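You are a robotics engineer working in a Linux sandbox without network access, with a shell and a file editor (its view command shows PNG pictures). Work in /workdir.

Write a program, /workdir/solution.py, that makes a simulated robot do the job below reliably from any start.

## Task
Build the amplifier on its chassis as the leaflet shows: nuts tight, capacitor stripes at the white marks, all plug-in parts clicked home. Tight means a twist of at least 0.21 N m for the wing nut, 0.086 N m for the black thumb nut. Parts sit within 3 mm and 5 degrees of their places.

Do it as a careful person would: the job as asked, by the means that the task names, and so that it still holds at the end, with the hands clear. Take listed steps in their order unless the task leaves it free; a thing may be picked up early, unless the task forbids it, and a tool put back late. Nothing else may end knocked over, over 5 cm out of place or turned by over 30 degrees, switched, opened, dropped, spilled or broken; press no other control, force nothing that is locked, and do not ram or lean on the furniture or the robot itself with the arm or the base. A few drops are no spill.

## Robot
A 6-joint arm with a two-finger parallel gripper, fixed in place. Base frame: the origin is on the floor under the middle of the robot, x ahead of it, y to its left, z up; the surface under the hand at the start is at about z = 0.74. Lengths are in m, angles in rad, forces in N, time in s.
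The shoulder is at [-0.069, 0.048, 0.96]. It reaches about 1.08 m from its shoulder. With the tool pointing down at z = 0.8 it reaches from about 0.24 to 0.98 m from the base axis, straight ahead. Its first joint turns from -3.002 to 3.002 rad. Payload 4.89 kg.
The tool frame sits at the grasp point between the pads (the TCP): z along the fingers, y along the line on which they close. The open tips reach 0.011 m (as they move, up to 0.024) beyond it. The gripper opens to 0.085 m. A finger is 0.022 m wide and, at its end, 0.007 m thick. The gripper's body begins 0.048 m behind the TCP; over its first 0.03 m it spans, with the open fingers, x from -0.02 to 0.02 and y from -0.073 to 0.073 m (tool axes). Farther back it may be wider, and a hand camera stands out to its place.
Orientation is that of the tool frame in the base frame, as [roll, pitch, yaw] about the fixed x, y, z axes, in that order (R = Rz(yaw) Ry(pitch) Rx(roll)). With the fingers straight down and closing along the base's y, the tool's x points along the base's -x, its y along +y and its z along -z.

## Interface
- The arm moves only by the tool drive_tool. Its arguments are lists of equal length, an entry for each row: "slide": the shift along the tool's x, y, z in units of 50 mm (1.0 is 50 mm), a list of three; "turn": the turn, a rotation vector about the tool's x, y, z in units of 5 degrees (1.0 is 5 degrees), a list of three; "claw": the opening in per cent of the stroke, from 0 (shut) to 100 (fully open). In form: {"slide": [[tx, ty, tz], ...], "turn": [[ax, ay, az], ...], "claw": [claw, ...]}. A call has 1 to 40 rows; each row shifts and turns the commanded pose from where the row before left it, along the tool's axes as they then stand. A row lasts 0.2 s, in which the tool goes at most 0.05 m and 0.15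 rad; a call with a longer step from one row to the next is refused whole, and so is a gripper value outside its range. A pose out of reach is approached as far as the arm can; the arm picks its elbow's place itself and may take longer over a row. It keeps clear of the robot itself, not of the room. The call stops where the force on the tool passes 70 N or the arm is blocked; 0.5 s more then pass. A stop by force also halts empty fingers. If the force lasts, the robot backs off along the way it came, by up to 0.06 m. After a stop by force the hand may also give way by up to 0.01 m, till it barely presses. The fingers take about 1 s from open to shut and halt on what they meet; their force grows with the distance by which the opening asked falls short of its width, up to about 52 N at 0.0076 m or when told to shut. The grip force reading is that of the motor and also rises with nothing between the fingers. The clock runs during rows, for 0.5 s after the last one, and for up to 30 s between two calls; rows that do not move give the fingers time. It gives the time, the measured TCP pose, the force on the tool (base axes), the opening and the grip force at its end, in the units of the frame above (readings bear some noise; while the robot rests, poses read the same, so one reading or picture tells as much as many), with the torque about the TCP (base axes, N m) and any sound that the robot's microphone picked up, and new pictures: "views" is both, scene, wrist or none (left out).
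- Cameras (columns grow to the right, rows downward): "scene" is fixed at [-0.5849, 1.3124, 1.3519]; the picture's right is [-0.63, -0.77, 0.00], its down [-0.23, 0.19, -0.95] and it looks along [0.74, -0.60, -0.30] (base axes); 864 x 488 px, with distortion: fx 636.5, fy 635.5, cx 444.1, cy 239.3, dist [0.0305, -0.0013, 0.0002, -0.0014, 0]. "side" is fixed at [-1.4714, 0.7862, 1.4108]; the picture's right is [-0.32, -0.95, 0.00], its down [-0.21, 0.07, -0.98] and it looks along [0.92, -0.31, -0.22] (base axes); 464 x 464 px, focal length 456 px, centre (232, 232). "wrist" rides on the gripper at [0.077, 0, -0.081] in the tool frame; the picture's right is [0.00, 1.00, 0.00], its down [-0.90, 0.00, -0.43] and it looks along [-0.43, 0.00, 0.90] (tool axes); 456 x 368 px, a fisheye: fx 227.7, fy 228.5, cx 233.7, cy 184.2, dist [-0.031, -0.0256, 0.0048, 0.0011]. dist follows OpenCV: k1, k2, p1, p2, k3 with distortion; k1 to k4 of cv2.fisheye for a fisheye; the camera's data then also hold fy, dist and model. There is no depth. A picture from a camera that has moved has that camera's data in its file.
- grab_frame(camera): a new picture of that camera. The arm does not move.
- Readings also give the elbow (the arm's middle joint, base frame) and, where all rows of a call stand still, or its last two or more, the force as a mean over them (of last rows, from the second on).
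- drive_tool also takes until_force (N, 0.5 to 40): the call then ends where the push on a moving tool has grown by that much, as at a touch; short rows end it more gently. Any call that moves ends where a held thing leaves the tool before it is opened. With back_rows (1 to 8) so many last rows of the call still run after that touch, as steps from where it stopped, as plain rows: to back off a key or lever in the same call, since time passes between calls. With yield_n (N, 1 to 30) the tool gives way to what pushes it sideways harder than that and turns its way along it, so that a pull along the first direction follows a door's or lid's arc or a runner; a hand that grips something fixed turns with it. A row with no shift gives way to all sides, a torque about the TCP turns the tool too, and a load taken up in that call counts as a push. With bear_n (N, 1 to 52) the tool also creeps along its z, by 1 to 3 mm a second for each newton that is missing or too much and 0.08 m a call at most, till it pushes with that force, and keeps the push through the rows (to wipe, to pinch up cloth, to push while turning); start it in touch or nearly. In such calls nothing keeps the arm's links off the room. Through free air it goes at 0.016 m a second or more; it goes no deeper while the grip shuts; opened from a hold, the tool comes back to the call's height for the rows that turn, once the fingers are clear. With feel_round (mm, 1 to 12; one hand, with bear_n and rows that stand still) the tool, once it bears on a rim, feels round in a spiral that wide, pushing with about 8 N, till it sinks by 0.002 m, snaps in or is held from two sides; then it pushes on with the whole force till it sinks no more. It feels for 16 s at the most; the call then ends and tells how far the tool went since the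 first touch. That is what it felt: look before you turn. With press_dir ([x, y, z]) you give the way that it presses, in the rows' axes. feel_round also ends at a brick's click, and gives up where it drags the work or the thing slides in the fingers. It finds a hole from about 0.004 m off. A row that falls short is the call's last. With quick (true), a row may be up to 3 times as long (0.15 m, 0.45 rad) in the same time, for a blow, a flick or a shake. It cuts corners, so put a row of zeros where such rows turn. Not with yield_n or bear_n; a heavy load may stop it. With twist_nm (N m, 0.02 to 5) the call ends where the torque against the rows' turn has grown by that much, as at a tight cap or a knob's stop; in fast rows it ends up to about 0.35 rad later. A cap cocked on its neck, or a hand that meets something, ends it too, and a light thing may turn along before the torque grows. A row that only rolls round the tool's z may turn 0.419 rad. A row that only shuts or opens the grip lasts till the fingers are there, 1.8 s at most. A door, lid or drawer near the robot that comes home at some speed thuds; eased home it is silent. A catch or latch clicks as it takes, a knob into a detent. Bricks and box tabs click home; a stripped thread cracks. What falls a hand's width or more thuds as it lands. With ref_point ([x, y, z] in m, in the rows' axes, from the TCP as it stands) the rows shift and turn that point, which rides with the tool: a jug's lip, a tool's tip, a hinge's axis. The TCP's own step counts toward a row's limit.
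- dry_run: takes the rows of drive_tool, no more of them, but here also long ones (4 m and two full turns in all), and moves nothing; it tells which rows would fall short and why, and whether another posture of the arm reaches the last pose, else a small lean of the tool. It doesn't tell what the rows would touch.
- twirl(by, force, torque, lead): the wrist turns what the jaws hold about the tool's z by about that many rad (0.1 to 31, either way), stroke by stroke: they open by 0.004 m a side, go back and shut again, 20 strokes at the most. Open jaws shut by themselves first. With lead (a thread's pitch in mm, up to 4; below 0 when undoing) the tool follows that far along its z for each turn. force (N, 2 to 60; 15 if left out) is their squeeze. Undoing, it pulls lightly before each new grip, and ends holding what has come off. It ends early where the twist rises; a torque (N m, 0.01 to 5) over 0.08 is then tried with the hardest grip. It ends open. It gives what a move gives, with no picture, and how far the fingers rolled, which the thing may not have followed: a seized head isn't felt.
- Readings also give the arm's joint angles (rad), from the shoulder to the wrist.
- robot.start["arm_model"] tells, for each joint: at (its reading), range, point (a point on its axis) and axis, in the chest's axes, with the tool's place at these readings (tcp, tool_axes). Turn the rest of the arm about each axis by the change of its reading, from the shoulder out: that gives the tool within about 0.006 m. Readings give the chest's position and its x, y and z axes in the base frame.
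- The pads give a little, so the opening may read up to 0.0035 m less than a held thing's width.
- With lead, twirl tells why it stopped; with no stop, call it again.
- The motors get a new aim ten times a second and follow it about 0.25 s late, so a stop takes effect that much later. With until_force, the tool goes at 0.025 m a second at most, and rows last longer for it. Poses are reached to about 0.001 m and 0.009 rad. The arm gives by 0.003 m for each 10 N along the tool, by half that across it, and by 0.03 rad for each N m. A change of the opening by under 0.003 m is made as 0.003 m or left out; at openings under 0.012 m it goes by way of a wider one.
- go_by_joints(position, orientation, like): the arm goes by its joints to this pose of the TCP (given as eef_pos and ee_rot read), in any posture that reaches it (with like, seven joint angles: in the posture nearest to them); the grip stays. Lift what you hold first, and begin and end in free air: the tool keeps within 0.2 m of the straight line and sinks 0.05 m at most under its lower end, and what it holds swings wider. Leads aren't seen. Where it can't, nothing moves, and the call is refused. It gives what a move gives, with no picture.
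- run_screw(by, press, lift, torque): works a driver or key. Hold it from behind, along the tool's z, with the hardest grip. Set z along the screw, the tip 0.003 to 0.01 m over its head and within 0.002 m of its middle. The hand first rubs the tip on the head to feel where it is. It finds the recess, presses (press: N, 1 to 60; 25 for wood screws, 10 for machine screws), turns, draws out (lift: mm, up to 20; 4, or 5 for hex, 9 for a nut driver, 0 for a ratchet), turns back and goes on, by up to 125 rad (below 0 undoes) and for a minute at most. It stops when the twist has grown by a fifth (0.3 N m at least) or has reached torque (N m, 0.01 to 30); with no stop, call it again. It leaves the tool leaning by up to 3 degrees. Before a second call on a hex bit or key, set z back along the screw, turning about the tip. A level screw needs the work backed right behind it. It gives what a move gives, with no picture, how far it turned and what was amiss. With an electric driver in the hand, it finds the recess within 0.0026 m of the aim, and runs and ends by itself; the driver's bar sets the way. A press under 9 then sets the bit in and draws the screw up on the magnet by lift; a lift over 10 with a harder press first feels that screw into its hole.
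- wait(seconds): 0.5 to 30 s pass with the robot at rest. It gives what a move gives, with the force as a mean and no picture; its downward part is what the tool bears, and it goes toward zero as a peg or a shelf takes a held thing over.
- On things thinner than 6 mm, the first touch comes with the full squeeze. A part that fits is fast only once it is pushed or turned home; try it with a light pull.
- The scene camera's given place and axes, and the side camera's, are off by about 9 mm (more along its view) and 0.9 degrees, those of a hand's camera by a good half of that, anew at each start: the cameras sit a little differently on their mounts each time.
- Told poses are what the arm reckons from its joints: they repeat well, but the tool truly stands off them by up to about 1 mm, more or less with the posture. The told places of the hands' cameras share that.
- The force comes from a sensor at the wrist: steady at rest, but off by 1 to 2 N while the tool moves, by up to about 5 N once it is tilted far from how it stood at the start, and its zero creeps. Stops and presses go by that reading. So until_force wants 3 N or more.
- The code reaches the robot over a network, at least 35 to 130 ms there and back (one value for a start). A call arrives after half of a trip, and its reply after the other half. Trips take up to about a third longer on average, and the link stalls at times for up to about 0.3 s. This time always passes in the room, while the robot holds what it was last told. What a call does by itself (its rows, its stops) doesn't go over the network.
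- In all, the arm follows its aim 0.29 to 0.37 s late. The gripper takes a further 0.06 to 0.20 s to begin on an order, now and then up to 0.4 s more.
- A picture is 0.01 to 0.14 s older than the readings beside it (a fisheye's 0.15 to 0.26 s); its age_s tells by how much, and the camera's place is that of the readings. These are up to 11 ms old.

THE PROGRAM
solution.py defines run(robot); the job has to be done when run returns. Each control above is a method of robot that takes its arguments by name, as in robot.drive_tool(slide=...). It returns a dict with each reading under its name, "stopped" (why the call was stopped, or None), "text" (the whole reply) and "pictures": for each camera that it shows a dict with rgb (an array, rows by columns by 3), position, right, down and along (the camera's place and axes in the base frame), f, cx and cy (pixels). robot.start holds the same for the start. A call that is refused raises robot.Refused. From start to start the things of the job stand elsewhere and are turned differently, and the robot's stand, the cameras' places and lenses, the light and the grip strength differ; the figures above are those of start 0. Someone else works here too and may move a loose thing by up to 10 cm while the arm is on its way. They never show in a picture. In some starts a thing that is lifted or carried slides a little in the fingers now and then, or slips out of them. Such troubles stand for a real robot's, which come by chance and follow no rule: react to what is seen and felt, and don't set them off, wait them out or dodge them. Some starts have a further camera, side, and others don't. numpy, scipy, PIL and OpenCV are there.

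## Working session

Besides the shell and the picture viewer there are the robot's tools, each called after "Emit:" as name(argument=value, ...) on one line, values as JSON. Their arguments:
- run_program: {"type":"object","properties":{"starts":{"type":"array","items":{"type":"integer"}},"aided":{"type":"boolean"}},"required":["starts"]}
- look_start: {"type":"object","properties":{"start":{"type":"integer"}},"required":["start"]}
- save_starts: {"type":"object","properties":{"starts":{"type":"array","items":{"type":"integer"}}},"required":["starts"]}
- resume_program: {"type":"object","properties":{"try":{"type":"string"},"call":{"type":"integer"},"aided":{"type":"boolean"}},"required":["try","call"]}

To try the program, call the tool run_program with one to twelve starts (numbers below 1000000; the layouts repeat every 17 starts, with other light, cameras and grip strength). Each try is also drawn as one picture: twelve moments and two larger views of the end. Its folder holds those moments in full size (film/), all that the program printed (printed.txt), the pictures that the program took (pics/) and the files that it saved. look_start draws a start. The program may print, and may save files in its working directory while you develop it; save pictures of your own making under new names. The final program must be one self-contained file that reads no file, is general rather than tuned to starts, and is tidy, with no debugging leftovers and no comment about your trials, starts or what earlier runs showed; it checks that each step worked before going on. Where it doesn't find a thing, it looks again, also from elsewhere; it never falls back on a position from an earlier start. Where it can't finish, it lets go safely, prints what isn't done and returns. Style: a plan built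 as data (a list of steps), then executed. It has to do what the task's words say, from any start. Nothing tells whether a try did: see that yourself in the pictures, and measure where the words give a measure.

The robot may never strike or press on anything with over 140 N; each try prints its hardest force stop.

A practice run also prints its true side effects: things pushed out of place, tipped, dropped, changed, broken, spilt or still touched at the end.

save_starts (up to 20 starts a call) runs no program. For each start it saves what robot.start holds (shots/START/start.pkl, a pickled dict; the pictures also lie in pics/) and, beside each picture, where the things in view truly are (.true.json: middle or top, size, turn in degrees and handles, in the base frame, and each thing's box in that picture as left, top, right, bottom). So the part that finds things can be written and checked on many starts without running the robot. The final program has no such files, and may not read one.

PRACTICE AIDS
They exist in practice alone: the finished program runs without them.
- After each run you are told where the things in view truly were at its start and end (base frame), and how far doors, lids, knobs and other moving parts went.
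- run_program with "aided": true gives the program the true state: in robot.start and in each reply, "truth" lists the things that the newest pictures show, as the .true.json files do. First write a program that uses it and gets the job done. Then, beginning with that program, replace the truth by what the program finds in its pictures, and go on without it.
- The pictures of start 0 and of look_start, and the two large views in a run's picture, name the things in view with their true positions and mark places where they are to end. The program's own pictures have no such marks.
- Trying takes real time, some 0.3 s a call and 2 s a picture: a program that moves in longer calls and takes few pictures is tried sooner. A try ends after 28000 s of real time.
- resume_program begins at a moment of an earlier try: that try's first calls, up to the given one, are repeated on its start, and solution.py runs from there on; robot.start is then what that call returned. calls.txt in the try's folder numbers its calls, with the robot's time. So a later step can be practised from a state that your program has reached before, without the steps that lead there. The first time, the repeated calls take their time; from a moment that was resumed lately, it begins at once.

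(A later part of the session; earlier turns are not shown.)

Emit:
run_program(starts=[46,47,48,49,50,51,52,53,54,55,56,57], aided=true)

```text
start 46: the program ran to its end; ended at 2340 s after 1281 calls; force stops 0; side effects: none; picture: runs/042_start46/film.png
truly, at the start (base frame, m): rubber pad middle [0.112, 0.638, 0.762], turned -59.0 degrees; ring transformer middle [0.263, 0.284, 0.755], turned 4.0 degrees; clamp disc middle [0.185, 0.683, 0.762], turned -59.0 degrees; green main board middle [0.795, 0.31, 0.753], turned -138.0 degrees; wing nut middle [0.406, 0.635, 0.746], turned 20.0 degrees; black thumb nut middle [0.211, 0.613, 0.748], turned 51.0 degrees; black thumb nut middle [0.268, 0.642, 0.748], turned -63.0 degrees; white ceramic fuse middle [0.643, -0.01, 0.753], turned -68.0 degrees; white ceramic fuse middle [0.673, 0.001, 0.753], turned -68.0 degrees; yellow fuse cover middle [0.733, 0.069, 0.749], turned -32.0 degrees; blue relay middle [0.262, 0.744, 0.746], turned -146.0 degrees; striped capacitor middle [0.518, 0.077, 0.752], turned -62.0 degrees; striped capacitor middle [0.596, 0.1, 0.752], turned 71.0 degrees; red amplifier card middle [0.249, 0.4, 0.747], turned 43.0 degrees; red amplifier card middle [0.681, 0.222, 0.747], turned 6.0 degrees; blue control board middle [0.657, 0.347, 0.755], turned -137.0 degrees
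truly, at the end (base frame, m): rubber pad middle [0.332, 0.499, 0.75], turned -20.0 degrees; ring transformer middle [0.333, 0.5, 0.767], turned 19.0 degrees; clamp disc middle [0.333, 0.5, 0.784], turned -73.0 degrees; green main board middle [0.45, 0.383, 0.773], turned -45.0 degrees; wing nut middle [0.333, 0.5, 0.794], turned -82.0 degrees; black thumb nut middle [0.425, 0.494, 0.772], turned 4.0 degrees; black thumb nut middle [0.474, 0.272, 0.772], turned 21.0 degrees; yellow fuse cover middle [0.382, 0.409, 0.772], turned -45.0 degrees; blue relay middle [0.423, 0.45, 0.776], turned -45.0 degrees; striped capacitor middle [0.411, 0.365, 0.782], turned -44.0 degrees; striped capacitor middle [0.468, 0.422, 0.782], turned -45.0 degrees; red amplifier card middle [0.495, 0.38, 0.785], turned -45.0 degrees; red amplifier card middle [0.522, 0.354, 0.785], turned -45.0 degrees; blue control board middle [0.458, 0.326, 0.778], turned -45.0 degrees; grey ribbed knob middle [0.444, 0.341, 0.792], turned 77.0 degrees; grey ribbed knob middle [0.462, 0.323, 0.792], turned 51.0 degrees
1279 left: 0  real 3017

start 47: the program ran to its end; ended at 2336 s after 1294 calls; force stops 0; side effects: none; picture: runs/042_start47/film.png
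truly, at the start (base frame, m): rubber pad middle [0.204, 0.677, 0.762], turned -48.0 degrees; ring transformer middle [0.37, 0.784, 0.755], turned -68.0 degrees; clamp disc middle [0.268, 0.735, 0.762], turned -48.0 degrees; green main board middle [0.925, 0.377, 0.753], turned -133.0 degrees; wing nut middle [0.31, 0.68, 0.746], turned 130.0 degrees; black thumb nut middle [0.136, 0.485, 0.748], turned -146.0 degrees; black thumb nut middle [0.122, 0.63, 0.75], turned -35.0 degrees; yellow fuse cover middle [0.727, 0.334, 0.749], turned -148.0 degrees; blue relay middle [0.184, 0.595, 0.746], turned 36.0 degrees; striped capacitor middle [0.614, 0.167, 0.752], turned -55.0 degrees; striped capacitor middle [0.552, 0.234, 0.752], turned 17.0 degrees; red amplifier card middle [0.817, 0.125, 0.747], turned -159.0 degrees; red amplifier card middle [0.73, 0.06, 0.747], turned -50.0 degrees; blue control board middle [0.43, 0.186, 0.755], turned -47.0 degrees; grey ribbed knob middle [0.673, 0.271, 0.748], turned -99.0 degrees; grey ribbed knob middle [0.701, 0.413, 0.748], turned 28.0 degrees
truly, at the end (base frame, m): rubber pad middle [0.366, 0.607, 0.75], turned -16.0 degrees; ring transformer middle [0.366, 0.607, 0.767], turned -86.0 degrees; clamp disc middle [0.367, 0.606, 0.784], turned -62.0 degrees; green main board middle [0.484, 0.491, 0.773], turned -45.0 degrees; wing nut middle [0.367, 0.606, 0.794], turned -99.0 degrees; black thumb nut middle [0.459, 0.601, 0.772], turned 165.0 degrees; black thumb nut middle [0.509, 0.379, 0.772], turned -144.0 degrees; yellow fuse cover middle [0.416, 0.516, 0.772], turned 135.0 degrees; blue relay middle [0.457, 0.557, 0.776], turned -45.0 degrees; striped capacitor middle [0.445, 0.473, 0.782], turned -45.0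 degrees; striped capacitor middle [0.501, 0.53, 0.783], turned -46.0 degrees; red amplifier card middle [0.556, 0.462, 0.784], turned -45.0 degrees; red amplifier card middle [0.529, 0.488, 0.784], turned -45.0 degrees; blue control board middle [0.492, 0.434, 0.778], turned -45.0 degrees; grey ribbed knob middle [0.478, 0.448, 0.792], turned -113.0 degrees; grey ribbed knob middle [0.496, 0.431, 0.792], turned -18.0 degrees
880 the arm stopped: stopped in row 4: the held thing left the tool; the commanded p
1292 left: 0  real 2934

start 48: the program ran to its end; ended at 2170 s after 1219 calls; force stops 0; side effects: none; picture: runs/042_start48/film.png
truly, at the start (base frame, m): rubber pad middle [0.12, 0.582, 0.762], turned -44.0 degrees; ring transformer middle [0.29, 0.796, 0.755], turned -180.0 degrees; clamp disc middle [0.18, 0.645, 0.762], turned -44.0 degrees; green main board middle [0.818, 0.35, 0.753], turned -158.0 degrees; wing nut middle [0.163, 0.494, 0.746], turned 69.0 degrees; black thumb nut middle [0.068, 0.616, 0.748], turned -27.0 degrees; black thumb nut middle [0.197, 0.768, 0.75], turned -11.0 degrees; yellow fuse cover middle [0.717, 0.189, 0.749], turned 146.0 degrees; blue relay middle [0.237, 0.682, 0.746], turned -168.0 degrees; striped capacitor middle [0.61, 0.002, 0.752], turned 173.0 degrees; striped capacitor middle [0.56, 0.066, 0.752], turned 68.0 degrees; red amplifier card middle [0.289, 0.326, 0.747], turned -86.0 degrees; red amplifier card middle [0.543, 0.485, 0.747], turned -39.0 degrees; blue control board middle [0.329, 0.211, 0.755], turned 129.0 degrees; grey ribbed knob middle [0.555, -0.104, 0.748], turned 76.0 degrees; grey ribbed knob middle [0.446, 0.196, 0.748], turned 103.0 degrees
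truly, at the end (base frame, m): rubber pad middle [0.332, 0.5, 0.75], turned -29.0 degrees; ring transformer middle [0.332, 0.499, 0.767], turned 167.0 degrees; clamp disc middle [0.331, 0.5, 0.784], turned -59.0 degrees; green main board middle [0.449, 0.382, 0.773], turned -45.0 degrees; wing nut middle [0.332, 0.499, 0.794], turned -91.0 degrees; black thumb nut middle [0.424, 0.494, 0.772], turned -164.0 degrees; black thumb nut middle [0.474, 0.272, 0.772], turned -126.0 degrees; yellow fuse cover middle [0.381, 0.408, 0.772], turned 135.0 degrees; blue relay middle [0.422, 0.449, 0.776], turned -45.0 degrees; striped capacitor middle [0.467, 0.421, 0.782], turned -40.0 degrees; striped capacitor middle [0.41, 0.365, 0.782], turned -47.0 degrees; red amplifier card middle [0.521, 0.353, 0.785], turned -46.0 degrees; red amplifier card middle [0.494, 0.38, 0.785], turned -45.0 degrees; blue control board middle [0.457, 0.326, 0.778], turned -45.0 degrees; grey ribbed knob middle [0.443, 0.34, 0.792], turned 107.0 degrees; grey ribbed knob middle [0.461, 0.322, 0.792], turned 72.0 degrees
1217 left: 0  real 2809

start 49: the program ran to its end; ended at 929 s after 395 calls; force stops 0; side effects: none; picture: runs/042_start49/film.png
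truly, at the start (base frame, m): rubber pad middle [0.185, 0.609, 0.762], turned -41.0 degrees; ring transformer middle [0.261, 0.787, 0.755], turned 78.0 degrees; clamp disc middle [0.242, 0.673, 0.762], turned -41.0 degrees; green main board middle [0.862, 0.278, 0.753], turned 36.0 degrees; wing nut middle [0.413, 0.607, 0.746], turned 8.0 degrees; black thumb nut middle [0.13, 0.555, 0.748], turned -15.0 degrees; black thumb nut middle [0.157, 0.713, 0.748], turned -172.0 degrees; yellow fuse cover middle [0.686, 0.186, 0.749], turned -51.0 degrees; blue relay middle [0.059, 0.477, 0.746], turned 30.0 degrees; striped capacitor middle [0.38, 0.13, 0.752], turned 136.0 degrees; striped capacitor middle [0.588, 0.054, 0.752], turned 65.0 degrees; red amplifier card middle [0.597, 0.44, 0.747], turned -85.0 degrees; red amplifier card middle [0.723, 0.386, 0.747], turned -145.0 degrees; blue control board middle [0.535, 0.482, 0.755], turned 144.0 degrees; grey ribbed knob middle [0.5, 0.12, 0.748], turned 61.0 degrees; grey ribbed knob middle [0.612, 0.317, 0.748], turned -100.0 degrees
truly, at the end (base frame, m): rubber pad middle [0.332, 0.5, 0.75], turned -10.0 degrees; ring transformer middle [0.333, 0.5, 0.767], turned 62.0 degrees; clamp disc middle [0.332, 0.5, 0.784], turned -56.0 degrees; green main board middle [0.862, 0.278, 0.753], turned 36.0 degrees; wing nut middle [0.432, 0.536, 0.746], turned -33.0 degrees; black thumb nut middle [0.13, 0.555, 0.748], turned -15.0 degrees; black thumb nut middle [0.157, 0.713, 0.748], turned -172.0 degrees; yellow fuse cover middle [0.686, 0.186, 0.749], turned -51.0 degrees; blue relay middle [0.059, 0.477, 0.746], turned 30.0 degrees; striped capacitor middle [0.38, 0.13, 0.752], turned 136.0 degrees; striped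 capacitor middle [0.588, 0.054, 0.752], turned 65.0 degrees; red amplifier card middle [0.597, 0.44, 0.747], turned -85.0 degrees; red amplifier card middle [0.723, 0.386, 0.747], turned -145.0 degrees; blue control board middle [0.535, 0.482, 0.755], turned 144.0 degrees; grey ribbed knob middle [0.5, 0.12, 0.748], turned 61.0 degrees; grey ribbed knob middle [0.612, 0.317, 0.748], turned -100.0 degrees
176 the arm stopped: stopped in row 6: the held thing left the tool; the commanded p
185 there is no room to grip the wing nut.
198 the fingers did not close on the wing nut.
262 the fingers did not close on the wing nut.
388 there is no room to grip the wing nut.
393 there is no room to grip the wing nut.
395 left: 16 wing nut real 979

start 50: the program ran to its end; ended at 689 s after 317 calls; force stops 0; side effects: none; picture: runs/042_start50/film.png
truly, at the start (base frame, m): rubber pad middle [0.464, 0.327, 0.762], turned -92.0 degrees; ring transformer middle [0.383, -0.145, 0.755], turned -94.0 degrees; clamp disc middle [0.55, 0.324, 0.762], turned -92.0 degrees; green main board middle [0.812, -0.285, 0.753], turned 175.0 degrees; wing nut middle [0.674, 0.129, 0.746], turned 108.0 degrees; black thumb nut middle [0.296, 0.348, 0.748], turned 165.0 degrees; black thumb nut middle [0.624, 0.277, 0.75], turned -118.0 degrees; white ceramic fuse middle [0.477, -0.469, 0.753], turned -83.0 degrees; white ceramic fuse middle [0.509, -0.465, 0.753], turned -83.0 degrees; yellow fuse cover middle [0.718, -0.477, 0.749], turned -133.0 degrees; blue relay middle [0.682, 0.204, 0.746], turned 138.0 degrees; striped capacitor middle [0.397, -0.306, 0.752], turned -23.0 degrees; striped capacitor middle [0.611, -0.282, 0.752], turned 16.0 degrees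; red amplifier card middle [0.408, 0.017, 0.747], turned -111.0 degrees; red amplifier card middle [0.675, -0.158, 0.747], turned -6.0 degrees; blue control board middle [0.509, -0.377, 0.755], turned -26.0 degrees
truly, at the end (base frame, m): rubber pad middle [0.547, 0.116, 0.75], turned -165.0 degrees; ring transformer middle [0.547, 0.117, 0.767], turned -51.0 degrees; clamp disc middle [0.547, 0.116, 0.784], turned -107.0 degrees; green main board middle [0.812, -0.285, 0.753], turned 175.0 degrees; wing nut middle [0.572, 0.23, 0.746], turned -2.0 degrees; black thumb nut middle [0.296, 0.348, 0.748], turned 165.0 degrees; black thumb nut middle [0.624, 0.277, 0.75], turned -118.0 degrees; yellow fuse cover middle [0.718, -0.477, 0.749], turned -133.0 degrees; blue relay middle [0.682, 0.204, 0.746], turned 138.0 degrees; striped capacitor middle [0.397, -0.306, 0.752], turned -23.0 degrees; striped capacitor middle [0.611, -0.282, 0.752], turned 16.0 degrees; red amplifier card middle [0.408, 0.017, 0.747], turned -111.0 degrees; red amplifier card middle [0.675, -0.158, 0.747], turned -6.0 degrees; blue control board middle [0.509, -0.377, 0.755], turned -26.0 degrees; grey ribbed knob middle [0.606, -0.403, 0.748], turned -157.0 degrees; grey ribbed knob middle [0.407, -0.435, 0.748], turned 113.0 degrees
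198 the arm stopped: stopped in row 15: the held thing left the tool; the commanded 
215 the fingers did not close on the wing nut.
220 there is no room to grip the wing nut.
233 the fingers did not close on the wing nut.
302 the fingers did not close on the wing nut.
315 the fingers did not close on the wing nut.
317 left: 16 wing nut real 767

start 51: the program ran to its end; ended at 2483 s after 1354 calls; force stops 0; side effects: none; picture: runs/042_start51/film.png
truly, at the start (base frame, m): rubber pad middle [0.188, 0.711, 0.762], turned -45.0 degrees; ring transformer middle [0.245, 0.638, 0.755], turned -162.0 degrees; clamp disc middle [0.249, 0.772, 0.762], turned -45.0 degrees; green main board middle [0.842, 0.391, 0.753], turned -62.0 degrees; wing nut middle [0.322, 0.713, 0.746], turned 117.0 degrees; black thumb nut middle [0.174, 0.502, 0.748], turned 6.0 degrees; black thumb nut middle [0.165, 0.828, 0.748], turned 57.0 degrees; yellow fuse cover middle [0.662, 0.101, 0.749], turned 117.0 degrees; blue relay middle [0.267, 0.927, 0.746], turned -96.0 degrees; striped capacitor middle [0.643, 0.248, 0.752], turned 25.0 degrees; striped capacitor middle [0.765, 0.268, 0.752], turned -144.0 degrees; red amplifier card middle [0.336, 0.428, 0.747], turned 20.0 degrees; red amplifier card middle [0.557, 0.215, 0.747], turned -19.0 degrees; blue control board middle [0.298, 0.273, 0.755], turned -132.0 degrees; grey ribbed knob middle [0.838, 0.158, 0.748], turned 65.0 degrees; grey ribbed knob middle [0.508, 0.158, 0.748], turned -86.0 degrees
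truly, at the end (base frame, m): rubber pad middle [0.367, 0.605, 0.75], turned -22.0 degrees; ring transformer middle [0.368, 0.605, 0.767], turned -178.0 degrees; clamp disc middle [0.368, 0.605, 0.784], turned -60.0 degrees; green main board middle [0.485, 0.489, 0.773], turned -45.0 degrees; wing nut middle [0.368, 0.605, 0.794], turned -101.0 degrees; black thumb nut middle [0.46, 0.6, 0.772], turned -13.0 degrees; black thumb nut middle [0.51, 0.378, 0.772], turned -53.0 degrees; yellow fuse cover middle [0.417, 0.514, 0.772], turned 46.0 degrees; blue relay middle [0.458, 0.555, 0.776], turned -45.0 degrees; striped capacitor middle [0.446, 0.471, 0.783], turned -46.0 degrees; striped capacitor middle [0.502, 0.528, 0.782], turned -42.0 degrees; red amplifier card middle [0.557, 0.46, 0.784], turned -45.0 degrees; red amplifier card middle [0.53, 0.487, 0.784], turned -45.0 degrees; blue control board middle [0.493, 0.433, 0.778], turned -45.0 degrees; grey ribbed knob middle [0.497, 0.429, 0.792], turned 54.0 degrees; grey ribbed knob middle [0.479, 0.447, 0.792], turned -86.0 degrees
1352 left: 0  real 3128

start 52: the program ran to its end; ended at 3427 s after 1743 calls; force stops 1, the hardest at 101 N; side effects: none; picture: runs/042_start52/film.png
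truly, at the start (base frame, m): rubber pad middle [0.301, 0.594, 0.762], turned -54.0 degrees; ring transformer middle [0.352, 0.395, 0.755], turned -1.0 degrees; clamp disc middle [0.371, 0.645, 0.762], turned -54.0 degrees; green main board middle [0.985, 0.293, 0.753], turned 98.0 degrees; wing nut middle [0.439, 0.622, 0.746], turned 25.0 degrees; black thumb nut middle [0.286, 0.523, 0.748], turned -171.0 degrees; black thumb nut middle [0.188, 0.499, 0.748], turned -159.0 degrees; white ceramic fuse middle [0.726, 0.066, 0.753], turned -48.0 degrees; yellow fuse cover middle [0.556, 0.229, 0.749], turned 11.0 degrees; blue relay middle [0.371, 0.539, 0.746], turned 98.0 degrees; striped capacitor middle [0.768, 0.152, 0.752], turned 40.0 degrees; striped capacitor middle [0.784, 0.216, 0.752], turned -96.0 degrees; red amplifier card middle [0.727, 0.266, 0.747], turned 141.0 degrees; red amplifier card middle [0.477, 0.274, 0.747], turned 97.0 degrees; blue control board middle [0.612, -0.007, 0.755], turned -30.0 degrees; grey ribbed knob middle [0.896, 0.117, 0.748], turned 97.0 degrees
truly, at the end (base frame, m): rubber pad middle [0.472, 0.504, 0.75], turned 143.0 degrees; ring transformer middle [0.471, 0.504, 0.767], turned -1.0 degrees; clamp disc middle [0.471, 0.504, 0.784], turned -68.0 degrees; green main board middle [0.588, 0.386, 0.773], turned -45.0 degrees; wing nut middle [0.471, 0.504, 0.794], turned -106.0 degrees; black thumb nut middle [0.563, 0.498, 0.772], turned 12.0 degrees; black thumb nut middle [0.611, 0.275, 0.772], turned -108.0 degrees; white ceramic fuse middle [0.528, 0.42, 0.773], turned -45.0 degrees; white ceramic fuse middle [0.553, 0.442, 0.766], turned -46.0 degrees; yellow fuse cover middle [0.556, 0.229, 0.749],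 turned 11.0 degrees; blue relay middle [0.371, 0.539, 0.746], turned 98.0 degrees; striped capacitor middle [0.768, 0.152, 0.752], turned 40.0 degrees; striped capacitor middle [0.784, 0.216, 0.752], turned -96.0 degrees; red amplifier card middle [0.727, 0.266, 0.747], turned 141.0 degrees; red amplifier card middle [0.477, 0.274, 0.747], turned 97.0 degrees; blue control board middle [0.612, -0.007, 0.755], turned -30.0 degrees
49 the arm stopped: stopped in row 10: the held thing left the tool; the commanded 
187 the fingers did not close on the clamp disc.
411 the arm stopped: stopped in row 4: the held thing left the tool; the commanded p
929 the fingers did not close on the fuse.
1197 no fuse is to be seen.
1289 no fuse is to be seen.
1421 no fuse is to be seen.
1533 no fuse is to be seen.
1637 no fuse is to be seen.
1741 no fuse is to be seen.
1743 left: 11 front fuse real 3814

start 53: the program ran to its end; ended at 2278 s after 1229 calls; force stops 0; side effects: none; picture: runs/042_start53/film.png
truly, at the start (base frame, m): rubber pad middle [0.339, 0.521, 0.762], turned -24.0 degrees; ring transformer middle [0.306, 0.374, 0.755], turned -64.0 degrees; clamp disc middle [0.374, 0.599, 0.762], turned -24.0 degrees; green main board middle [0.936, 0.368, 0.753], turned 166.0 degrees; wing nut middle [0.462, 0.641, 0.746], turned 99.0 degrees; black thumb nut middle [0.249, 0.459, 0.748], turned -46.0 degrees; black thumb nut middle [0.243, 0.522, 0.748], turned 9.0 degrees; yellow fuse cover middle [0.88, 0.181, 0.749], turned 69.0 degrees; blue relay middle [0.288, 0.671, 0.746], turned -2.0 degrees; striped capacitor middle [0.569, -0.028, 0.752], turned 135.0 degrees; striped capacitor middle [0.805, 0.243, 0.76], turned -116.0 degrees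; red amplifier card middle [0.407, 0.275, 0.747], turned 64.0 degrees; red amplifier card middle [0.788, 0.089, 0.747], turned 126.0 degrees; blue control board middle [0.725, 0.23, 0.755], turned -69.0 degrees; grey ribbed knob middle [0.854, 0.113, 0.748], turned -167.0 degrees; grey ribbed knob middle [0.919, 0.055, 0.748], turned 167.0 degrees
truly, at the end (base frame, m): rubber pad middle [0.44, 0.465, 0.75], turned -65.0 degrees; ring transformer middle [0.439, 0.465, 0.767], turned -64.0 degrees; clamp disc middle [0.44, 0.465, 0.784], turned -25.0 degrees; green main board middle [0.556, 0.347, 0.773], turned -45.0 degrees; wing nut middle [0.439, 0.465, 0.794], turned 75.0 degrees; black thumb nut middle [0.531, 0.459, 0.772], turned -122.0 degrees; black thumb nut middle [0.581, 0.237, 0.772], turned -127.0 degrees; yellow fuse cover middle [0.488, 0.373, 0.772], turned 45.0 degrees; blue relay middle [0.529, 0.414, 0.776], turned 135.0 degrees; striped capacitor middle [0.517, 0.33, 0.782], turned -45.0 degrees; striped capacitor middle [0.574, 0.386, 0.782], turned -46.0 degrees; red amplifier card middle [0.628, 0.318, 0.785], turned -45.0 degrees; red amplifier card middle [0.601, 0.345, 0.784], turned -45.0 degrees; blue control board middle [0.564, 0.291, 0.778], turned -45.0 degrees; grey ribbed knob middle [0.55, 0.305, 0.792], turned -167.0 degrees; grey ribbed knob middle [0.568, 0.287, 0.792], turned 147.0 degrees
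1227 left: 0  real 3052

start 54: the program ran to its end; ended at 2614 s after 1390 calls; force stops 0; side effects: none; picture: runs/042_start54/film.png
truly, at the start (base frame, m): rubber pad middle [0.489, 0.307, 0.762], turned -111.0 degrees; ring transformer middle [0.647, 0.182, 0.755], turned -93.0 degrees; clamp disc middle [0.57, 0.276, 0.762], turned -111.0 degrees; green main board middle [0.736, -0.478, 0.753], turned 89.0 degrees; wing nut middle [0.484, 0.179, 0.746], turned 107.0 degrees; black thumb nut middle [0.315, 0.367, 0.748], turned -108.0 degrees; black thumb nut middle [0.392, 0.389, 0.748], turned 93.0 degrees; white ceramic fuse middle [0.346, -0.523, 0.753], turned -51.0 degrees; white ceramic fuse middle [0.371, -0.503, 0.753], turned -51.0 degrees; yellow fuse cover middle [0.616, -0.277, 0.749], turned 13.0 degrees; blue relay middle [0.356, 0.182, 0.746], turned 15.0 degrees; striped capacitor middle [0.424, -0.391, 0.752], turned 122.0 degrees; striped capacitor middle [0.717, -0.24, 0.752], turned 43.0 degrees; red amplifier card middle [0.4, -0.124, 0.747], turned -25.0 degrees; red amplifier card middle [0.384, -0.205, 0.747], turned -110.0 degrees; blue control board middle [0.565, -0.468, 0.755], turned -77.0 degrees
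truly, at the end (base frame, m): rubber pad middle [0.539, 0.068, 0.75], turned -150.0 degrees; ring transformer middle [0.538, 0.068, 0.767], turned -93.0 degrees; clamp disc middle [0.538, 0.069, 0.784], turned -139.0 degrees; green main board middle [0.538, -0.097, 0.773], turned -90.0 degrees; wing nut middle [0.538, 0.068, 0.794], turned 57.0 degrees; black thumb nut middle [0.599, -0.001, 0.772], turned 106.0 degrees; black thumb nut middle [0.478, -0.193, 0.772], turned -21.0 degrees; yellow fuse cover middle [0.508, -0.031, 0.772], turned 1.0 degrees; blue relay middle [0.566, -0.031, 0.776], turned 90.0 degrees; striped capacitor middle [0.578, -0.082, 0.783], turned -91.0 degrees; striped capacitor middle [0.498, -0.082, 0.782], turned -93.0 degrees; red amplifier card middle [0.568, -0.131, 0.784], turned -90.0 degrees; red amplifier card middle [0.568, -0.169, 0.784], turned -90.0 degrees; blue control board middle [0.504, -0.143, 0.778], turned -90.0 degrees; grey ribbed knob middle [0.504, -0.148, 0.792], turned 22.0 degrees; grey ribbed knob middle [0.504, -0.123, 0.792], turned 157.0 degrees
1102 the capacitor cannot be taken so that it fits.
1388 left: 0  real 3169

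start 55: the program ran to its end; ended at 529 s after 269 calls; force stops 0; side effects: none; picture: runs/042_start55/film.png
truly, at the start (base frame, m): rubber pad middle [0.274, 0.678, 0.762], turned -25.0 degrees; ring transformer middle [0.203, 0.608, 0.755], turned 113.0 degrees; clamp disc middle [0.31, 0.756, 0.762], turned -25.0 degrees; green main board middle [0.956, 0.499, 0.753], turned 10.0 degrees; wing nut middle [0.284, 0.834, 0.746], turned 4.0 degrees; black thumb nut middle [0.096, 0.652, 0.748], turned -140.0 degrees; black thumb nut middle [0.144, 0.723, 0.748], turned 135.0 degrees; white ceramic fuse middle [0.786, 0.231, 0.753], turned -21.0 degrees; yellow fuse cover middle [0.888, 0.202, 0.749], turned -19.0 degrees; blue relay middle [0.32, 0.623, 0.746], turned -147.0 degrees; striped capacitor middle [0.816, 0.33, 0.76], turned 8.0 degrees; striped capacitor middle [0.767, 0.293, 0.76], turned -80.0 degrees; red amplifier card middle [0.384, 0.494, 0.747], turned 174.0 degrees; red amplifier card middle [0.701, 0.317, 0.75], turned 42.0 degrees; blue control board middle [0.741, 0.391, 0.755], turned -35.0 degrees; grey ribbed knob middle [0.431, 0.219, 0.748], turned 91.0 degrees
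truly, at the end (base frame, m): rubber pad middle [0.439, 0.606, 0.75], turned 4.0 degrees; ring transformer middle [0.439, 0.606, 0.767], turned 98.0 degrees; clamp disc middle [0.439, 0.607, 0.784], turned -41.0 degrees; green main board middle [0.956, 0.499, 0.753], turned 10.0 degrees; wing nut middle [0.281, 0.557, 0.746], turned 59.0 degrees; black thumb nut middle [0.096, 0.652, 0.748], turned -140.0 degrees; black thumb nut middle [0.144, 0.723, 0.748], turned 135.0 degrees; yellow fuse cover middle [0.888, 0.202, 0.749], turned -19.0 degrees; blue relay middle [0.32, 0.623, 0.746], turned -147.0 degrees; striped capacitor middle [0.816, 0.33, 0.76], turned 8.0 degrees; striped capacitor middle [0.767, 0.293, 0.76], turned -80.0 degrees; red amplifier card middle [0.384, 0.494, 0.747], turned 174.0 degrees; red amplifier card middle [0.701, 0.317, 0.75], turned 42.0 degrees; blue control board middle [0.741, 0.391, 0.755], turned -35.0 degrees; grey ribbed knob middle [0.431, 0.219, 0.748], turned 91.0 degrees; grey ribbed knob middle [0.551, 0.252, 0.748], turned -53.0 degrees
174 the fingers did not close on the wing nut.
191 the fingers did not close on the wing nut.
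204 the fingers did not close on the wing nut.
241 the fingers did not close on the wing nut.
254 the fingers did not close on the wing nut.
267 the fingers did not close on the wing nut.
269 left: 16 wing nut real 610

start 56: the program ran to its end; ended at 2711 s after 1450 calls; force stops 0; side effects: none; picture: runs/042_start56/film.png
truly, at the start (base frame, m): rubber pad middle [0.268, 0.56, 0.762], turned -41.0 degrees; ring transformer middle [0.177, 0.472, 0.755], turned -150.0 degrees; clamp disc middle [0.325, 0.625, 0.762], turned -41.0 degrees; green main board middle [0.901, 0.312, 0.753], turned 123.0 degrees; wing nut middle [0.545, 0.545, 0.746], turned 64.0 degrees; black thumb nut middle [0.09, 0.598, 0.748], turned -25.0 degrees; black thumb nut middle [0.211, 0.421, 0.748], turned -135.0 degrees; yellow fuse cover middle [0.721, -0.078, 0.749], turned 110.0 degrees; blue relay middle [0.42, 0.632, 0.746], turned 101.0 degrees; striped capacitor middle [0.709, 0.118, 0.752], turned 43.0 degrees; striped capacitor middle [0.838, 0.134, 0.752], turned -49.0 degrees; red amplifier card middle [0.84, -0.038, 0.747], turned -73.0 degrees; red amplifier card middle [0.728, 0.034, 0.747], turned 87.0 degrees; blue control board middle [0.445, 0.186, 0.755], turned -40.0 degrees; grey ribbed knob middle [0.561, 0.115, 0.748], turned 44.0 degrees; grey ribbed knob middle [0.468, 0.096, 0.748], turned -168.0 degrees
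truly, at the end (base frame, m): rubber pad middle [0.439, 0.465, 0.75], turned -97.0 degrees; ring transformer middle [0.439, 0.466, 0.767], turned -169.0 degrees; clamp disc middle [0.439, 0.466, 0.784], turned -60.0 degrees; green main board middle [0.556, 0.349, 0.773], turned -45.0 degrees; wing nut middle [0.439, 0.465, 0.794], turned 80.0 degrees; black thumb nut middle [0.581, 0.237, 0.772], turned 49.0 degrees; black thumb nut middle [0.531, 0.459, 0.772], turned 154.0 degrees; yellow fuse cover middle [0.488, 0.374, 0.772], turned 45.0 degrees; blue relay middle [0.529, 0.415, 0.776], turned -45.0 degrees; striped capacitor middle [0.517, 0.331, 0.782], turned -48.0 degrees; striped capacitor middle [0.573, 0.388, 0.782], turned -52.0 degrees; red amplifier card middle [0.628, 0.319, 0.786], turned -44.0 degrees; red amplifier card middle [0.601, 0.346, 0.785], turned -45.0 degrees; blue control board middle [0.564, 0.292, 0.778], turned -45.0 degrees; grey ribbed knob middle [0.568, 0.289, 0.792], turned 29.0 degrees; grey ribbed knob middle [0.55, 0.306, 0.792], turned -160.0 degrees
169 the fingers did not close on the wing nut.
186 the fingers did not close on the wing nut.
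1263 the amplifier card has slid in the fingers.
1448 left: 0  real 3206

start 57: the program ran to its end; ended at 2832 s after 1500 calls; force stops 0; side effects: none; picture: runs/042_start57/film.png
truly, at the start (base frame, m): rubber pad middle [0.283, 0.55, 0.762], turned -43.0 degrees; ring transformer middle [0.347, 0.223, 0.755], turned -62.0 degrees; clamp disc middle [0.342, 0.613, 0.762], turned -43.0 degrees; green main board middle [0.953, 0.202, 0.753], turned 36.0 degrees; wing nut middle [0.438, 0.542, 0.746], turned 54.0 degrees; black thumb nut middle [0.275, 0.432, 0.748], turned 148.0 degrees; black thumb nut middle [0.26, 0.63, 0.748], turned -56.0 degrees; yellow fuse cover middle [1.049, 0.034, 0.749], turned 12.0 degrees; blue relay middle [0.294, 0.365, 0.746], turned 59.0 degrees; striped capacitor middle [0.733, -0.091, 0.752], turned -112.0 degrees; striped capacitor middle [0.74, 0.06, 0.752], turned 67.0 degrees; red amplifier card middle [0.651, 0.027, 0.747], turned 54.0 degrees; red amplifier card middle [0.83, 0.062, 0.747], turned 73.0 degrees; blue control board middle [0.722, 0.202, 0.755], turned 128.0 degrees; grey ribbed knob middle [0.522, 0.102, 0.748], turned 146.0 degrees; orange ribbed knob middle [0.818, 0.249, 0.748], turned 89.0 degrees
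truly, at the end (base frame, m): rubber pad middle [0.474, 0.428, 0.75], turned -97.0 degrees; ring transformer middle [0.473, 0.429, 0.767], turned -32.0 degrees; clamp disc middle [0.474, 0.43, 0.784], turned -75.0 degrees; green main board middle [0.59, 0.312, 0.773], turned -45.0 degrees; wing nut middle [0.474, 0.429, 0.794], turned 77.0 degrees; black thumb nut middle [0.566, 0.423, 0.772], turned -131.0 degrees; black thumb nut middle [0.615, 0.201, 0.772], turned 86.0 degrees; yellow fuse cover middle [0.522, 0.338, 0.772], turned -45.0 degrees; blue relay middle [0.563, 0.379, 0.776], turned -45.0 degrees; striped capacitor middle [0.551, 0.295, 0.782], turned -47.0 degrees; striped capacitor middle [0.608, 0.351, 0.782], turned -48.0 degrees; red amplifier card middle [0.662, 0.283, 0.784], turned -46.0 degrees; red amplifier card middle [0.635, 0.31, 0.784], turned -46.0 degrees; blue control board middle [0.598, 0.256, 0.778], turned -45.0 degrees; grey ribbed knob middle [0.584, 0.27, 0.792], turned 145.0 degrees; grey ribbed knob middle [0.602, 0.252, 0.792], turned 123.0 degrees
1382 the orange knob has slid in the fingers.
1414 the orange knob has slid in the fingers.
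1447 the orange knob has slid in the fingers.
1498 left: 0  real 3476
```

```bash
cd /workdir/runs; for s in 49 50 55 56; do echo "--- $s"; awk '/== wing nut/{f=1} /== main board/{f=0} f' 042_start$s/log.txt | grep -v "== wing" | cut -c1-175 | head -26; done
```

```text
--- 49
166  examine wing nut->wing nut merit 0.92 at [-137.0, 132.9, 6.0] moved [-0.1, 0.6, -0.1] z [0.0, 1.0, -0.0]  | true wing nut d[-0.3, -0.1, 0.1] tilt 90
166  take cost -0.01 lean 15/60 w32 tip [-0.0, -0.7, 12.1]
175    hover [0.0, -0.1, -0.0] 0.35 gap 0.0321 F [-1.0, -0.7, -0.2]
176   stop: stopped in row 6: the held thing left the tool; the commande [-0.4, -0.9, 0.6] 0.0125
176 !! Setback: the arm stopped: stopped in row 6: the held thing left the tool; the commanded pose is now the measured one.
181  enter 2 views wing nut [(0.75, [115.8, 36.6, 16.1])] 16s
185  examine wing nut->wing nut merit 0.91 at [132.1, 51.7, 16.1] moved [22.2, -0.8, -0.0] z [0.0, 0.0, -1.0]  
185 !! Setback: there is no room to grip the wing nut.
190  examine wing nut->wing nut merit 0.88 at [149.2, 32.8, 16.1] moved [-1.3, -25.5, 0.0] z [0.0, 0.0, 1.0]  
190  take cost 0.16 lean 60/45 w32 tip [0.0, 2.2, 17.9]
198 !! Setback: the fingers did not close on the wing nut.
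203  examine wing nut->wing nut merit 0.60 at [156.6, 12.5, 14.2] moved [-10.2, -18.7, -1.9] z [0.0, 1.0, 0.0]  
203  take cost 1.93 lean 30/45 w4 tip [0.0, 2.4, 14.9]
212    hover [0.9, 0.5, -0.0] 0.24 gap 0.0 F [0.4, -0.7, -1.5]
224   sink -1.1:0 -2.2:0 -3.2:0 -4.1:0 -5.2:1 -6.2:0 -7.1:1 -7.9:1 -9.0:1 F [-1.0, 0.0, -1.5]
231  enter 2 views wing nut [] 0s
231  examine wing nut->wing nut merit -0.81 at [-199.8, -150.8, 6.2] moved [0.0, 0.0, 0.0] z [0.0, 0.3, 1.0] DOUBT 
249  enter 9 views wing nut [(0.41, [-80.2, 94.2, 6.1])] 2s
253  examine wing nut->wing nut merit 0.55 at [-77.7, 95.5, 6.1] moved [2.7, -0.9, -0.0] z [-0.3, 1.0, -0.0]  | true wing nut d[-0.7, -0.5, 0.2] tilt 90
253  take cost 0.03 lean 15/15 w32 tip [0.5, -1.7, 4.4]
262 !! Setback: the fingers did not close on the wing nut.
268  examine wing nut->thumb nut merit 1.11 at [-77.5, 76.7, 10.0] moved [-13.2, -13.3, 3.9] z [0.0, -0.0, -1.0]  | true wing nut d[-16.9, -11.0, 4.1] tilt 90
286  enter 9 views wing nut [(0.32, [633.9, -165.1, 7.9])] 2s
286  examine wing nut->wing nut merit 0.00 at [633.9, -165.1, 7.9] moved [0.0, 0.0, 0.0] z [0.0, 0.0, -1.0] DOUBT 
286 draw need at least one array to concatenate
286  enter 9 views wing nut [(0.25, [-672.8, -52.2, 6.1])] 1s
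--- 50
163  examine wing nut->wing nut merit 0.95 at [-129.3, 135.0, 6.0] moved [-0.3, 0.5, -0.0] z [0.0, 1.0, -0.0]  | true wing nut d[0.9, 0.3, -0.2] tilt 90
163  take cost -0.81 lean 0/0 w32 tip [-0.0, -5.0, 12.2]
172    hover [-0.0, 0.0, -0.0] 0.26 gap 0.0319 F [-0.2, 0.0, -1.1]
181   sink -1.1:0 -2.0:0 -3.1:0 -3.0:0 -4.7:1 -4.7:3 F [-0.7, -0.3, 2.4]
188  examine wing nut->wing nut merit 0.99 at [-232.0, -9.2, 6.1] moved [-0.0, 2.0, 0.0] z [-0.3, 1.0, -0.0]  | true wing nut d[0.8, 0.3, -0.1] tilt 90
188  take cost -0.05 lean 45/31 w32 tip [-0.6, 2.0, 5.8]
197    hover [0.0, -0.1, -0.0] 0.44 gap 0.0316 F [-0.4, 2.0, -0.3]
198   stop: stopped in row 15: the held thing left the tool; the command [-0.6, 0.5, -0.6] 0.0124
198 !! Setback: the arm stopped: stopped in row 15: the held thing left the tool; the commanded pose is now the measured one.
203  enter 2 views wing nut [(0.7, [-117.0, -9.5, 47.4])] 4s
207  examine wing nut->wing nut merit 1.40 at [-125.3, -8.3, 49.2] moved [1.2, 8.3, 1.8] z [-0.0, -0.0, 1.0]  | true lamp disc d[-8.5, 7.6, 5.0] tilt 0
207  take cost -1.00 lean 0/0 w32 tip [0.0, -0.0, 7.0]
215 !! Setback: the fingers did not close on the wing nut.
220  examine wing nut->wing nut merit 1.29 at [-124.1, -6.7, 49.2] moved [1.2, -1.0, -0.0] z [-0.0, 0.0, -1.0]  | true lamp disc d[-6.9, 6.3, 5.0] tilt 0
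220 !! Setback: there is no room to grip the wing nut.
225  examine wing nut->wing nut merit 1.36 at [-110.9, 5.6, 47.4] moved [12.3, -13.2, -1.8] z [-0.3, 1.0, 0.0]  | true lamp disc d[5.4, -6.8, 3.2] tilt 0
225  take cost 2.10 lean 0/16 w16 tip [-1.6, -1.5, 8.0]
233 !! Setback: the fingers did not close on the wing nut.
238  examine wing nut->wing nut merit 1.21 at [-117.3, 2.4, 47.3] moved [-3.8, 7.0, -0.1] z [-0.0, 1.0, 0.0]  | true lamp disc d[-4.8, 1.6, 3.1] tilt 0
238  take cost 2.29 lean 30/45 w4 tip [-0.0, 6.4, 8.0]
247    hover [2.4, 2.6, 0.0] 0.39 gap 0.0 F [-1.0, 2.3, -1.5]
259   sink -0.9:-0 -2.1:0 -2.9:0 -3.8:0 -4.9:0 -5.9:0 -6.9:0 -8.0:0 -9.0:0 F [1.2, -0.3, -1.1]
266  enter 2 views wing nut [(0.56, [-276.7, 28.8, 6.1])] 0s
266  examine wing nut->wing nut merit -0.82 at [-229.0, -14.1, 6.0] moved [0.0, 0.0, 0.0] z [0.0, 0.3, 1.0] DOUBT 
270  examine wing nut->wing nut merit 0.66 at [-277.7, 29.1, 6.1] moved [0.3, 1.1, -0.0] z [0.3, 1.0, 0.0]  | true wing nut d[0.2, -0.1, -0.1] tilt 90
270  take cost 1.51 lean 15/1 w16 tip [-0.0, -2.8, 8.0]
--- 55
166  examine wing nut->wing nut merit 1.11 at [-388.3, 51.5, 6.0] moved [-0.8, 0.7, -0.0] z [0.0, 1.0, -0.0]  | true wing nut d[-1.2, 0.3, 0.1] tilt 90
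166  take cost -0.33 lean 15/60 w32 tip [-0.0, -2.6, 11.5]
174 !! Setback: the fingers did not close on the wing nut.
179  enter 2 views wing nut [(0.59, [-316.2, 75.4, 6.1])] 0s
179  examine wing nut->wing nut merit -0.77 at [-388.3, 51.5, 6.0] moved [0.0, 0.0, 0.0] z [0.0, 1.0, -0.0] DOUBT 
183  examine wing nut->wing nut merit 0.83 at [-315.4, 75.6, 6.1] moved [0.7, -0.4, -0.0] z [0.3, 1.0, 0.0]  | true wing nut d[-1.5, 0.9, 0.2] tilt 90
183  take cost 1.52 lean 0/16 w16 tip [-0.6, -1.9, 8.0]
191 !! Setback: the fingers did not close on the wing nut.
196  examine wing nut->wing nut merit 0.95 at [-313.0, 74.6, 6.1] moved [1.0, -2.6, 0.0] z [0.3, 1.0, 0.0]  | true wing nut d[-1.5, 0.5, 0.2] tilt 90
196  take cost 1.51 lean 0/16 w16 tip [-0.6, -1.9, 8.0]
204 !! Setback: the fingers did not close on the wing nut.
209  examine wing nut->wing nut merit 1.04 at [-310.0, 73.5, 6.1] moved [1.3, -3.2, 0.0] z [0.3, 1.0, 0.0]  | true wing nut d[-1.2, 0.6, 0.2] tilt 90
209  take cost 1.50 lean 15/1 w16 tip [0.0, 2.8, 8.0]
218    hover [-0.2, 0.1, -0.0] 0.40 gap 0.0155 F [1.5, 0.6, 0.2]
226   sink -1.0:-0 -2.1:-0 -3.1:-0 -4.0:-0 -4.1:2 F [0.1, -0.2, 3.4]
233  examine wing nut->wing nut merit 0.86 at [-191.0, -163.2, 6.1] moved [0.6, 1.8, -0.4] z [-0.3, 1.0, -0.0]  | true wing nut d[-1.9, 0.9, 0.2] tilt 90
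233  take cost -0.11 lean 15/61 w32 tip [0.7, -2.5, 11.5]
241 !! Setback: the fingers did not close on the wing nut.
246  examine wing nut->wing nut merit 0.86 at [-191.8, -157.4, 6.1] moved [3.0, 5.0, 0.0] z [-0.3, 1.0, -0.0]  | true wing nut d[-0.3, 0.5, 0.2] tilt 90
246  take cost -0.11 lean 15/61 w32 tip [0.7, -2.5, 11.5]
254 !! Setback: the fingers did not close on the wing nut.
259  examine wing nut->wing nut merit 0.86 at [-193.4, -152.5, 6.1] moved [2.2, 4.6, 0.0] z [-0.3, 1.0, -0.0]  | true wing nut d[-1.0, 1.1, 0.2] tilt 90
259  take cost -0.11 lean 15/61 w32 tip [0.7, -2.5, 11.5]
267 !! Setback: the fingers did not close on the wing nut.
269 !! left: 16 wing nut real 610
--- 56
161  examine wing nut->wing nut merit 0.98 at [-99.4, 130.9, 6.0] moved [-0.3, -0.2, -0.0] z [-0.0, 1.0, -0.0]  | true wing nut d[-0.2, -0.3, -0.0] tilt 90
161  take cost -0.38 lean 15/60 w32 tip [0.0, -2.6, 11.5]
169 !! Setback: the fingers did not close on the wing nut.
174  enter 2 views wing nut [(0.54, [-28.0, 124.5, 6.1])] 0s
174  examine wing nut->wing nut merit -0.41 at [-99.4, 130.9, 6.0] moved [0.0, 0.0, 0.0] z [-0.0, 1.0, -0.0] DOUBT 
178  examine wing nut->wing nut merit 0.92 at [-27.8, 124.2, 6.1] moved [-0.1, -0.4, -0.0] z [0.3, 1.0, -0.0]  | true wing nut d[0.8, -0.5, 0.1] tilt 90
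178  take cost 0.10 lean 15/61 w32 tip [0.1, 0.3, 12.3]
186 !! Setback: the fingers did not close on the wing nut.
191  examine wing nut->wing nut merit 0.74 at [-29.8, 116.9, 6.1] moved [-6.6, -3.7, 0.0] z [0.3, 1.0, 0.0]  | true wing nut d[0.3, 0.7, 0.1] tilt 90
191  take cost 1.50 lean 15/1 w16 tip [0.0, 2.8, 8.0]
200    hover [0.0, -0.1, -0.0] 0.27 gap 0.0157 F [-1.5, 1.4, -0.9]
209   sink -1.1:-0 -1.8:-0 -2.9:-0 -4.0:-0 -4.7:1 -4.7:3 F [-0.7, 0.1, 2.8]
216  examine wing nut->wing nut merit 1.00 at [-169.0, -148.7, 6.1] moved [1.3, 0.5, -0.0] z [-0.3, 1.0, 0.0]  | true wing nut d[0.3, -0.4, 0.1] tilt 90
216  take cost -0.17 lean 60/30 w32 tip [-1.0, 3.6, 6.8]
226    hover [-0.0, 0.2, -0.0] 0.45 gap 0.0316 F [3.2, 2.6, -2.0]
235   sink -1.1:-0 -2.1:0 -3.0:-0 -4.1:-0 -5.0:-0 -6.0:3 F [-1.9, 1.7, 2.1]
242  examine wing nut->wing nut merit 0.74 at [-169.6, -148.7, 7.9] moved [0.7, 0.7, -0.2] z [0.0, 0.0, 1.0]  | true wing nut d[0.9, 0.1, -0.1] tilt 0
242  take cost -1.00 lean 0/0 w32 tip [0.0, -0.0, 4.0]
251    hover [-0.0, -0.1, -0.0] 0.15 gap 0.0321 F [-0.8, 0.1, -1.2]
254   hold [0.5, 0.1, 0.0] [-0.0, 0.0, 0.1] 0.29 [0.0, 0.0, 0.8] [-0.1, 3.8, 0.1] 0.33 | true wing nut d[0.0, -0.5, -0.3] tilt 0
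255   lined up: off [-0.3, -0.4] [-1.1, 3.4, -3.6]
255   base [0.3, -0.2, 0.0] 0.58
260   sink 7.6:0 4.8:-1 4.8:3 4.8:7 F [-4.1, -4.9, 6.6]
266   span [-90.0, 90.0]
347   strokes 19 Q0.01 Q0.01 Q-0.00 Q-0.00 Q-0.01 Q0.00 Q0.01 Q-0.01 Q0.01 Q-0.02 Q0.03 Q0.01 Q0.12 Q-0.38! 0.39 0.43 0.51 0.60 0.60 F [-0.5, 0.2, 0.4]
347   turned (np.float64(38.6), True) twists [-0.0, 0.3, 0.31, 0.33] 4 gap 0.0032
```

```bash
cd /workdir/runs; grep -n "stop:" 042_start52/log.txt | cut -c1-200; awk '/== back fuse/{f=1} f' 042_start52/log.txt | cut -c1-190 | head -64
```

```text
6:49   stop: stopped in row 10: the held thing left the tool; the command [0.3, -0.1, 0.0] 0.0499
67:411   stop: stopped in row 4: the held thing left the tool; the commande [-0.9, -0.4, -0.3] 0.0
119:927   stop: stopped in row 1: the force on the tool passed its limit at  [0.1, -2.4, 3.8] 0.0125
819 == back fuse clock 1498 real 2056
823  examine fuse->fuse merit 1.00 at [366.6, -129.0, 13.1] moved [0.6, 0.2, -0.0] z [1.0, -0.0, 0.0]  | true amic fuse d[0.1, 0.2, -0.2] tilt 14
823  take cost -0.43 lean 0/0 w32 tip [-1.0, 0.0, 16.0]
832    hover [-0.1, 0.0, -0.0] 0.39 gap 0.0319 F [-0.7, 0.7, -0.5]
836   hold [0.4, -0.1, -0.1] [-0.0, 0.0, 0.0] 0.16 [1.2, -0.0, -1.3] [-0.0, 0.0, 0.0] 0.18 | true amic fuse d[0.2, -0.0, -0.0] tilt 14
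837   lined up: off [0.5, -0.0] [3.9, 0.4, -1.0]
837   base [0.3, -0.3, 0.0] 0.63
840   sink 5.7:0 5.0:2 F [-2.3, -2.2, 1.1]
843   PRESS
868   sink -5.7:4 -6.1:7 -6.4:9 -7.4:10 -7.4:11 -7.5:14 -7.5:16 -7.6:18 -7.6:20 -7.6:23 -7.7:25 -7.7:27 -7.7:28 -7.7:30 F [-7.6, -3.9, 30.0]
873  take cost -0.43 lean 0/0 w32 tip [-1.0, 0.0, 16.0]
881    hover [-0.1, -0.5, 0.0] 0.63 gap 0.0317 F [0.6, 0.7, -0.2]
885   hold [0.8, 0.2, 0.1] [0.0, -0.0, -0.1] -0.03 [0.9, 0.2, 0.0] [0.3, -0.0, -0.4] -0.00 | true amic fuse d[-0.9, 0.2, -0.0] tilt 20
886   lined up: off [-0.4, -0.7] [1.1, 0.3, 2.0]
886   base [0.1, -0.1, 0.0] 0.62
889   sink 5.9:1 5.2:2 F [-2.5, -2.7, 2.1]
892   PRESS
917   sink -6.0:4 -6.3:6 -6.6:8 -6.7:9 -7.5:10 -7.5:11 -7.6:14 -7.6:16 -7.7:18 -7.7:20 -7.7:23 -7.8:24 -7.8:27 -7.8:29 F [-5.8, -1.7, 29.3]
922  take cost -0.43 lean 0/0 w32 tip [-1.0, 0.0, 16.0]
927   stop: stopped in row 1: the force on the tool passed its limit at  [0.1, -2.4, 3.8] 0.0125
927   heard: snap
929 !! Setback: the fingers did not close on the fuse.
930 == back fuse clock 1679 real 2331
934  examine fuse->thumb nut merit 1.39 at [-23.6, -31.6, 18.2] moved [-12.2, -5.6, -16.2] z [0.0, 0.0, -1.0]  | true amic fuse d[-6.9, -8.8, -14.1] tilt 19
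938  examine fuse->fuse merit 0.99 at [368.5, -95.8, 13.1] moved [0.1, -0.3, -0.0] z [1.0, -0.0, 0.0]  | true amic fuse d[0.1, 0.2, -0.2] tilt 15
938  take cost -0.43 lean 0/0 w32 tip [-1.0, 0.0, 16.0]
947    hover [0.1, -0.0, -0.0] 0.37 gap 0.0319 F [0.0, -0.7, -0.7]
951   hold [0.4, -0.2, -0.1] [0.0, -0.0, -0.1] 0.18 [1.9, -0.0, -2.4] [0.3, 0.0, -0.4] 0.24 | true amic fuse d[-0.4, -0.1, -0.1] tilt 15
952   lined up: off [0.1, 0.2] [3.8, -0.7, 3.0]
952   base [-5.5, -0.6, 0.0] 0.52
954   sink 6.9:2 F [-0.4, -0.1, 2.8]
957   PRESS
985   sink -10.1:1 -10.2:4 -10.2:5 -10.3:7 -10.3:9 -10.3:12 -10.4:14 -10.4:16 -10.4:19 -10.5:21 -10.5:23 -10.5:26 -10.5:28 -10.6:30 F [-6.5, -4.2, 30.6]
990  take cost -0.43 lean 0/0 w32 tip [-1.0, 0.0, 16.0]
997   heard: pop
998    hover [-4.4, 3.3, 0.0] 0.52 gap 0.0319 F [0.2, 0.2, -0.4]
1002   hold [1.8, -0.2, 0.1] [-0.0, 0.0, 0.0] 0.01 [2.8, -0.1, -1.4] [-0.0, -0.0, 0.1] 0.02 | true amic fuse d[-0.6, -0.4, 1.7] tilt 18
1003   lined up: off [0.3, -1.0] [-1.1, -0.4, 3.0]
1003   base [0.1, -0.1, 0.0] 0.59
1006   sink 6.2:1 5.5:2 F [-2.4, -3.2, 3.2]
1009   PRESS
1025   heard: snap
1025   sink -0.7:0 -1.8:-0 -2.8:-0 -3.8:-0 -4.8:0 -5.4:0 -5.5:2 -5.8:4 -6.6:6 -6.9:7 -7.4:8 -9.3:8* F [-1.4, -0.9, 8.0]
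1028 == front fuse clock 1845 real 2574
1046  enter 9 views fuse [(0.36, [637.8, -163.7, 13.1])] 2s
1050  enter 2 views fuse [] 0s
1050  examine fuse->fuse merit -0.60 at [637.8, -163.7, 13.1] moved [0.0, 0.0, 0.0] z [1.0, 0.0, 0.0] DOUBT 
1050  enter 9 views fuse [(0.36, [642.0, -184.1, 3.1])] 0s
1054  enter 2 views fuse [] 0s
1054  examine fuse->fuse merit -0.61 at [642.0, -184.1, 3.1] moved [0.0, 0.0, 0.0] z [1.0, 0.0, 0.0] DOUBT 
1058  examine orange knob->orange knob merit 1.37 at [414.5, -42.0, 7.4] moved [0.3, -0.4, 0.0] z [0.0, -0.0, 1.0]  
1062  examine grey knob->grey knob merit 0.97 at [454.7, 32.3, 7.4] moved [-0.6, 0.4, -0.0] z [0.0, -0.0, 1.0]  | true bbed knob d[-0.0, 0.4, -0.9] tilt 0
1066  examine grey knob->grey knob merit 1.20 at [457.0, -7.9, 7.4] moved [0.4, -0.1, 0.0] z [0.0, -0.0, 1.0]  
1070  examine relay->relay merit 1.23 at [-213.2, -47.7, 6.4] moved [0.4, 0.2, -0.0] z [0.0, 1.0, 0.0]  | true lue relay d[0.8, -0.1, 0.1] tilt 90
1118  enter 24 views fuse [(0.3, [-686.6, -88.7, 3.1])] 5s
1123  enter 2 views fuse [] 0s
1123  examine fuse->fuse merit 0.02 at [-686.6, -88.7, 3.1] moved [0.0, 0.0, 0.0] z [1.0, 0.0, 0.0] DOUBT 
1123  enter 24 views fuse [(0.29, [-709.1, -48.6, 13.1])] 1s
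1127  enter 2 views fuse [(0.26, [-650.4, -91.4, 13.1])] 1s
1127  examine fuse->fuse merit -0.25 at [-709.1, -48.6, 13.1] moved [0.0, 0.0, 0.0] z [1.0, 0.0, 0.0] DOUBT 
1131  enter 2 views fuse [(0.31, [-704.8, -21.4, 3.1])] 1s
1131  examine fuse->fuse merit -0.06 at [-650.4, -91.4, 13.1] moved [0.0, 0.0, 0.0] z [1.0, 0.0, 0.0] DOUBT 
1135  enter 2 views fuse [(0.28, [-634.0, -45.4, 13.1])] 0s
1135  examine fuse->fuse merit 0.33 at [-704.8, -21.4, 3.1] moved [0.0, 0.0, 0.0] z [1.0, 0.0, 0.0] DOUBT 
```

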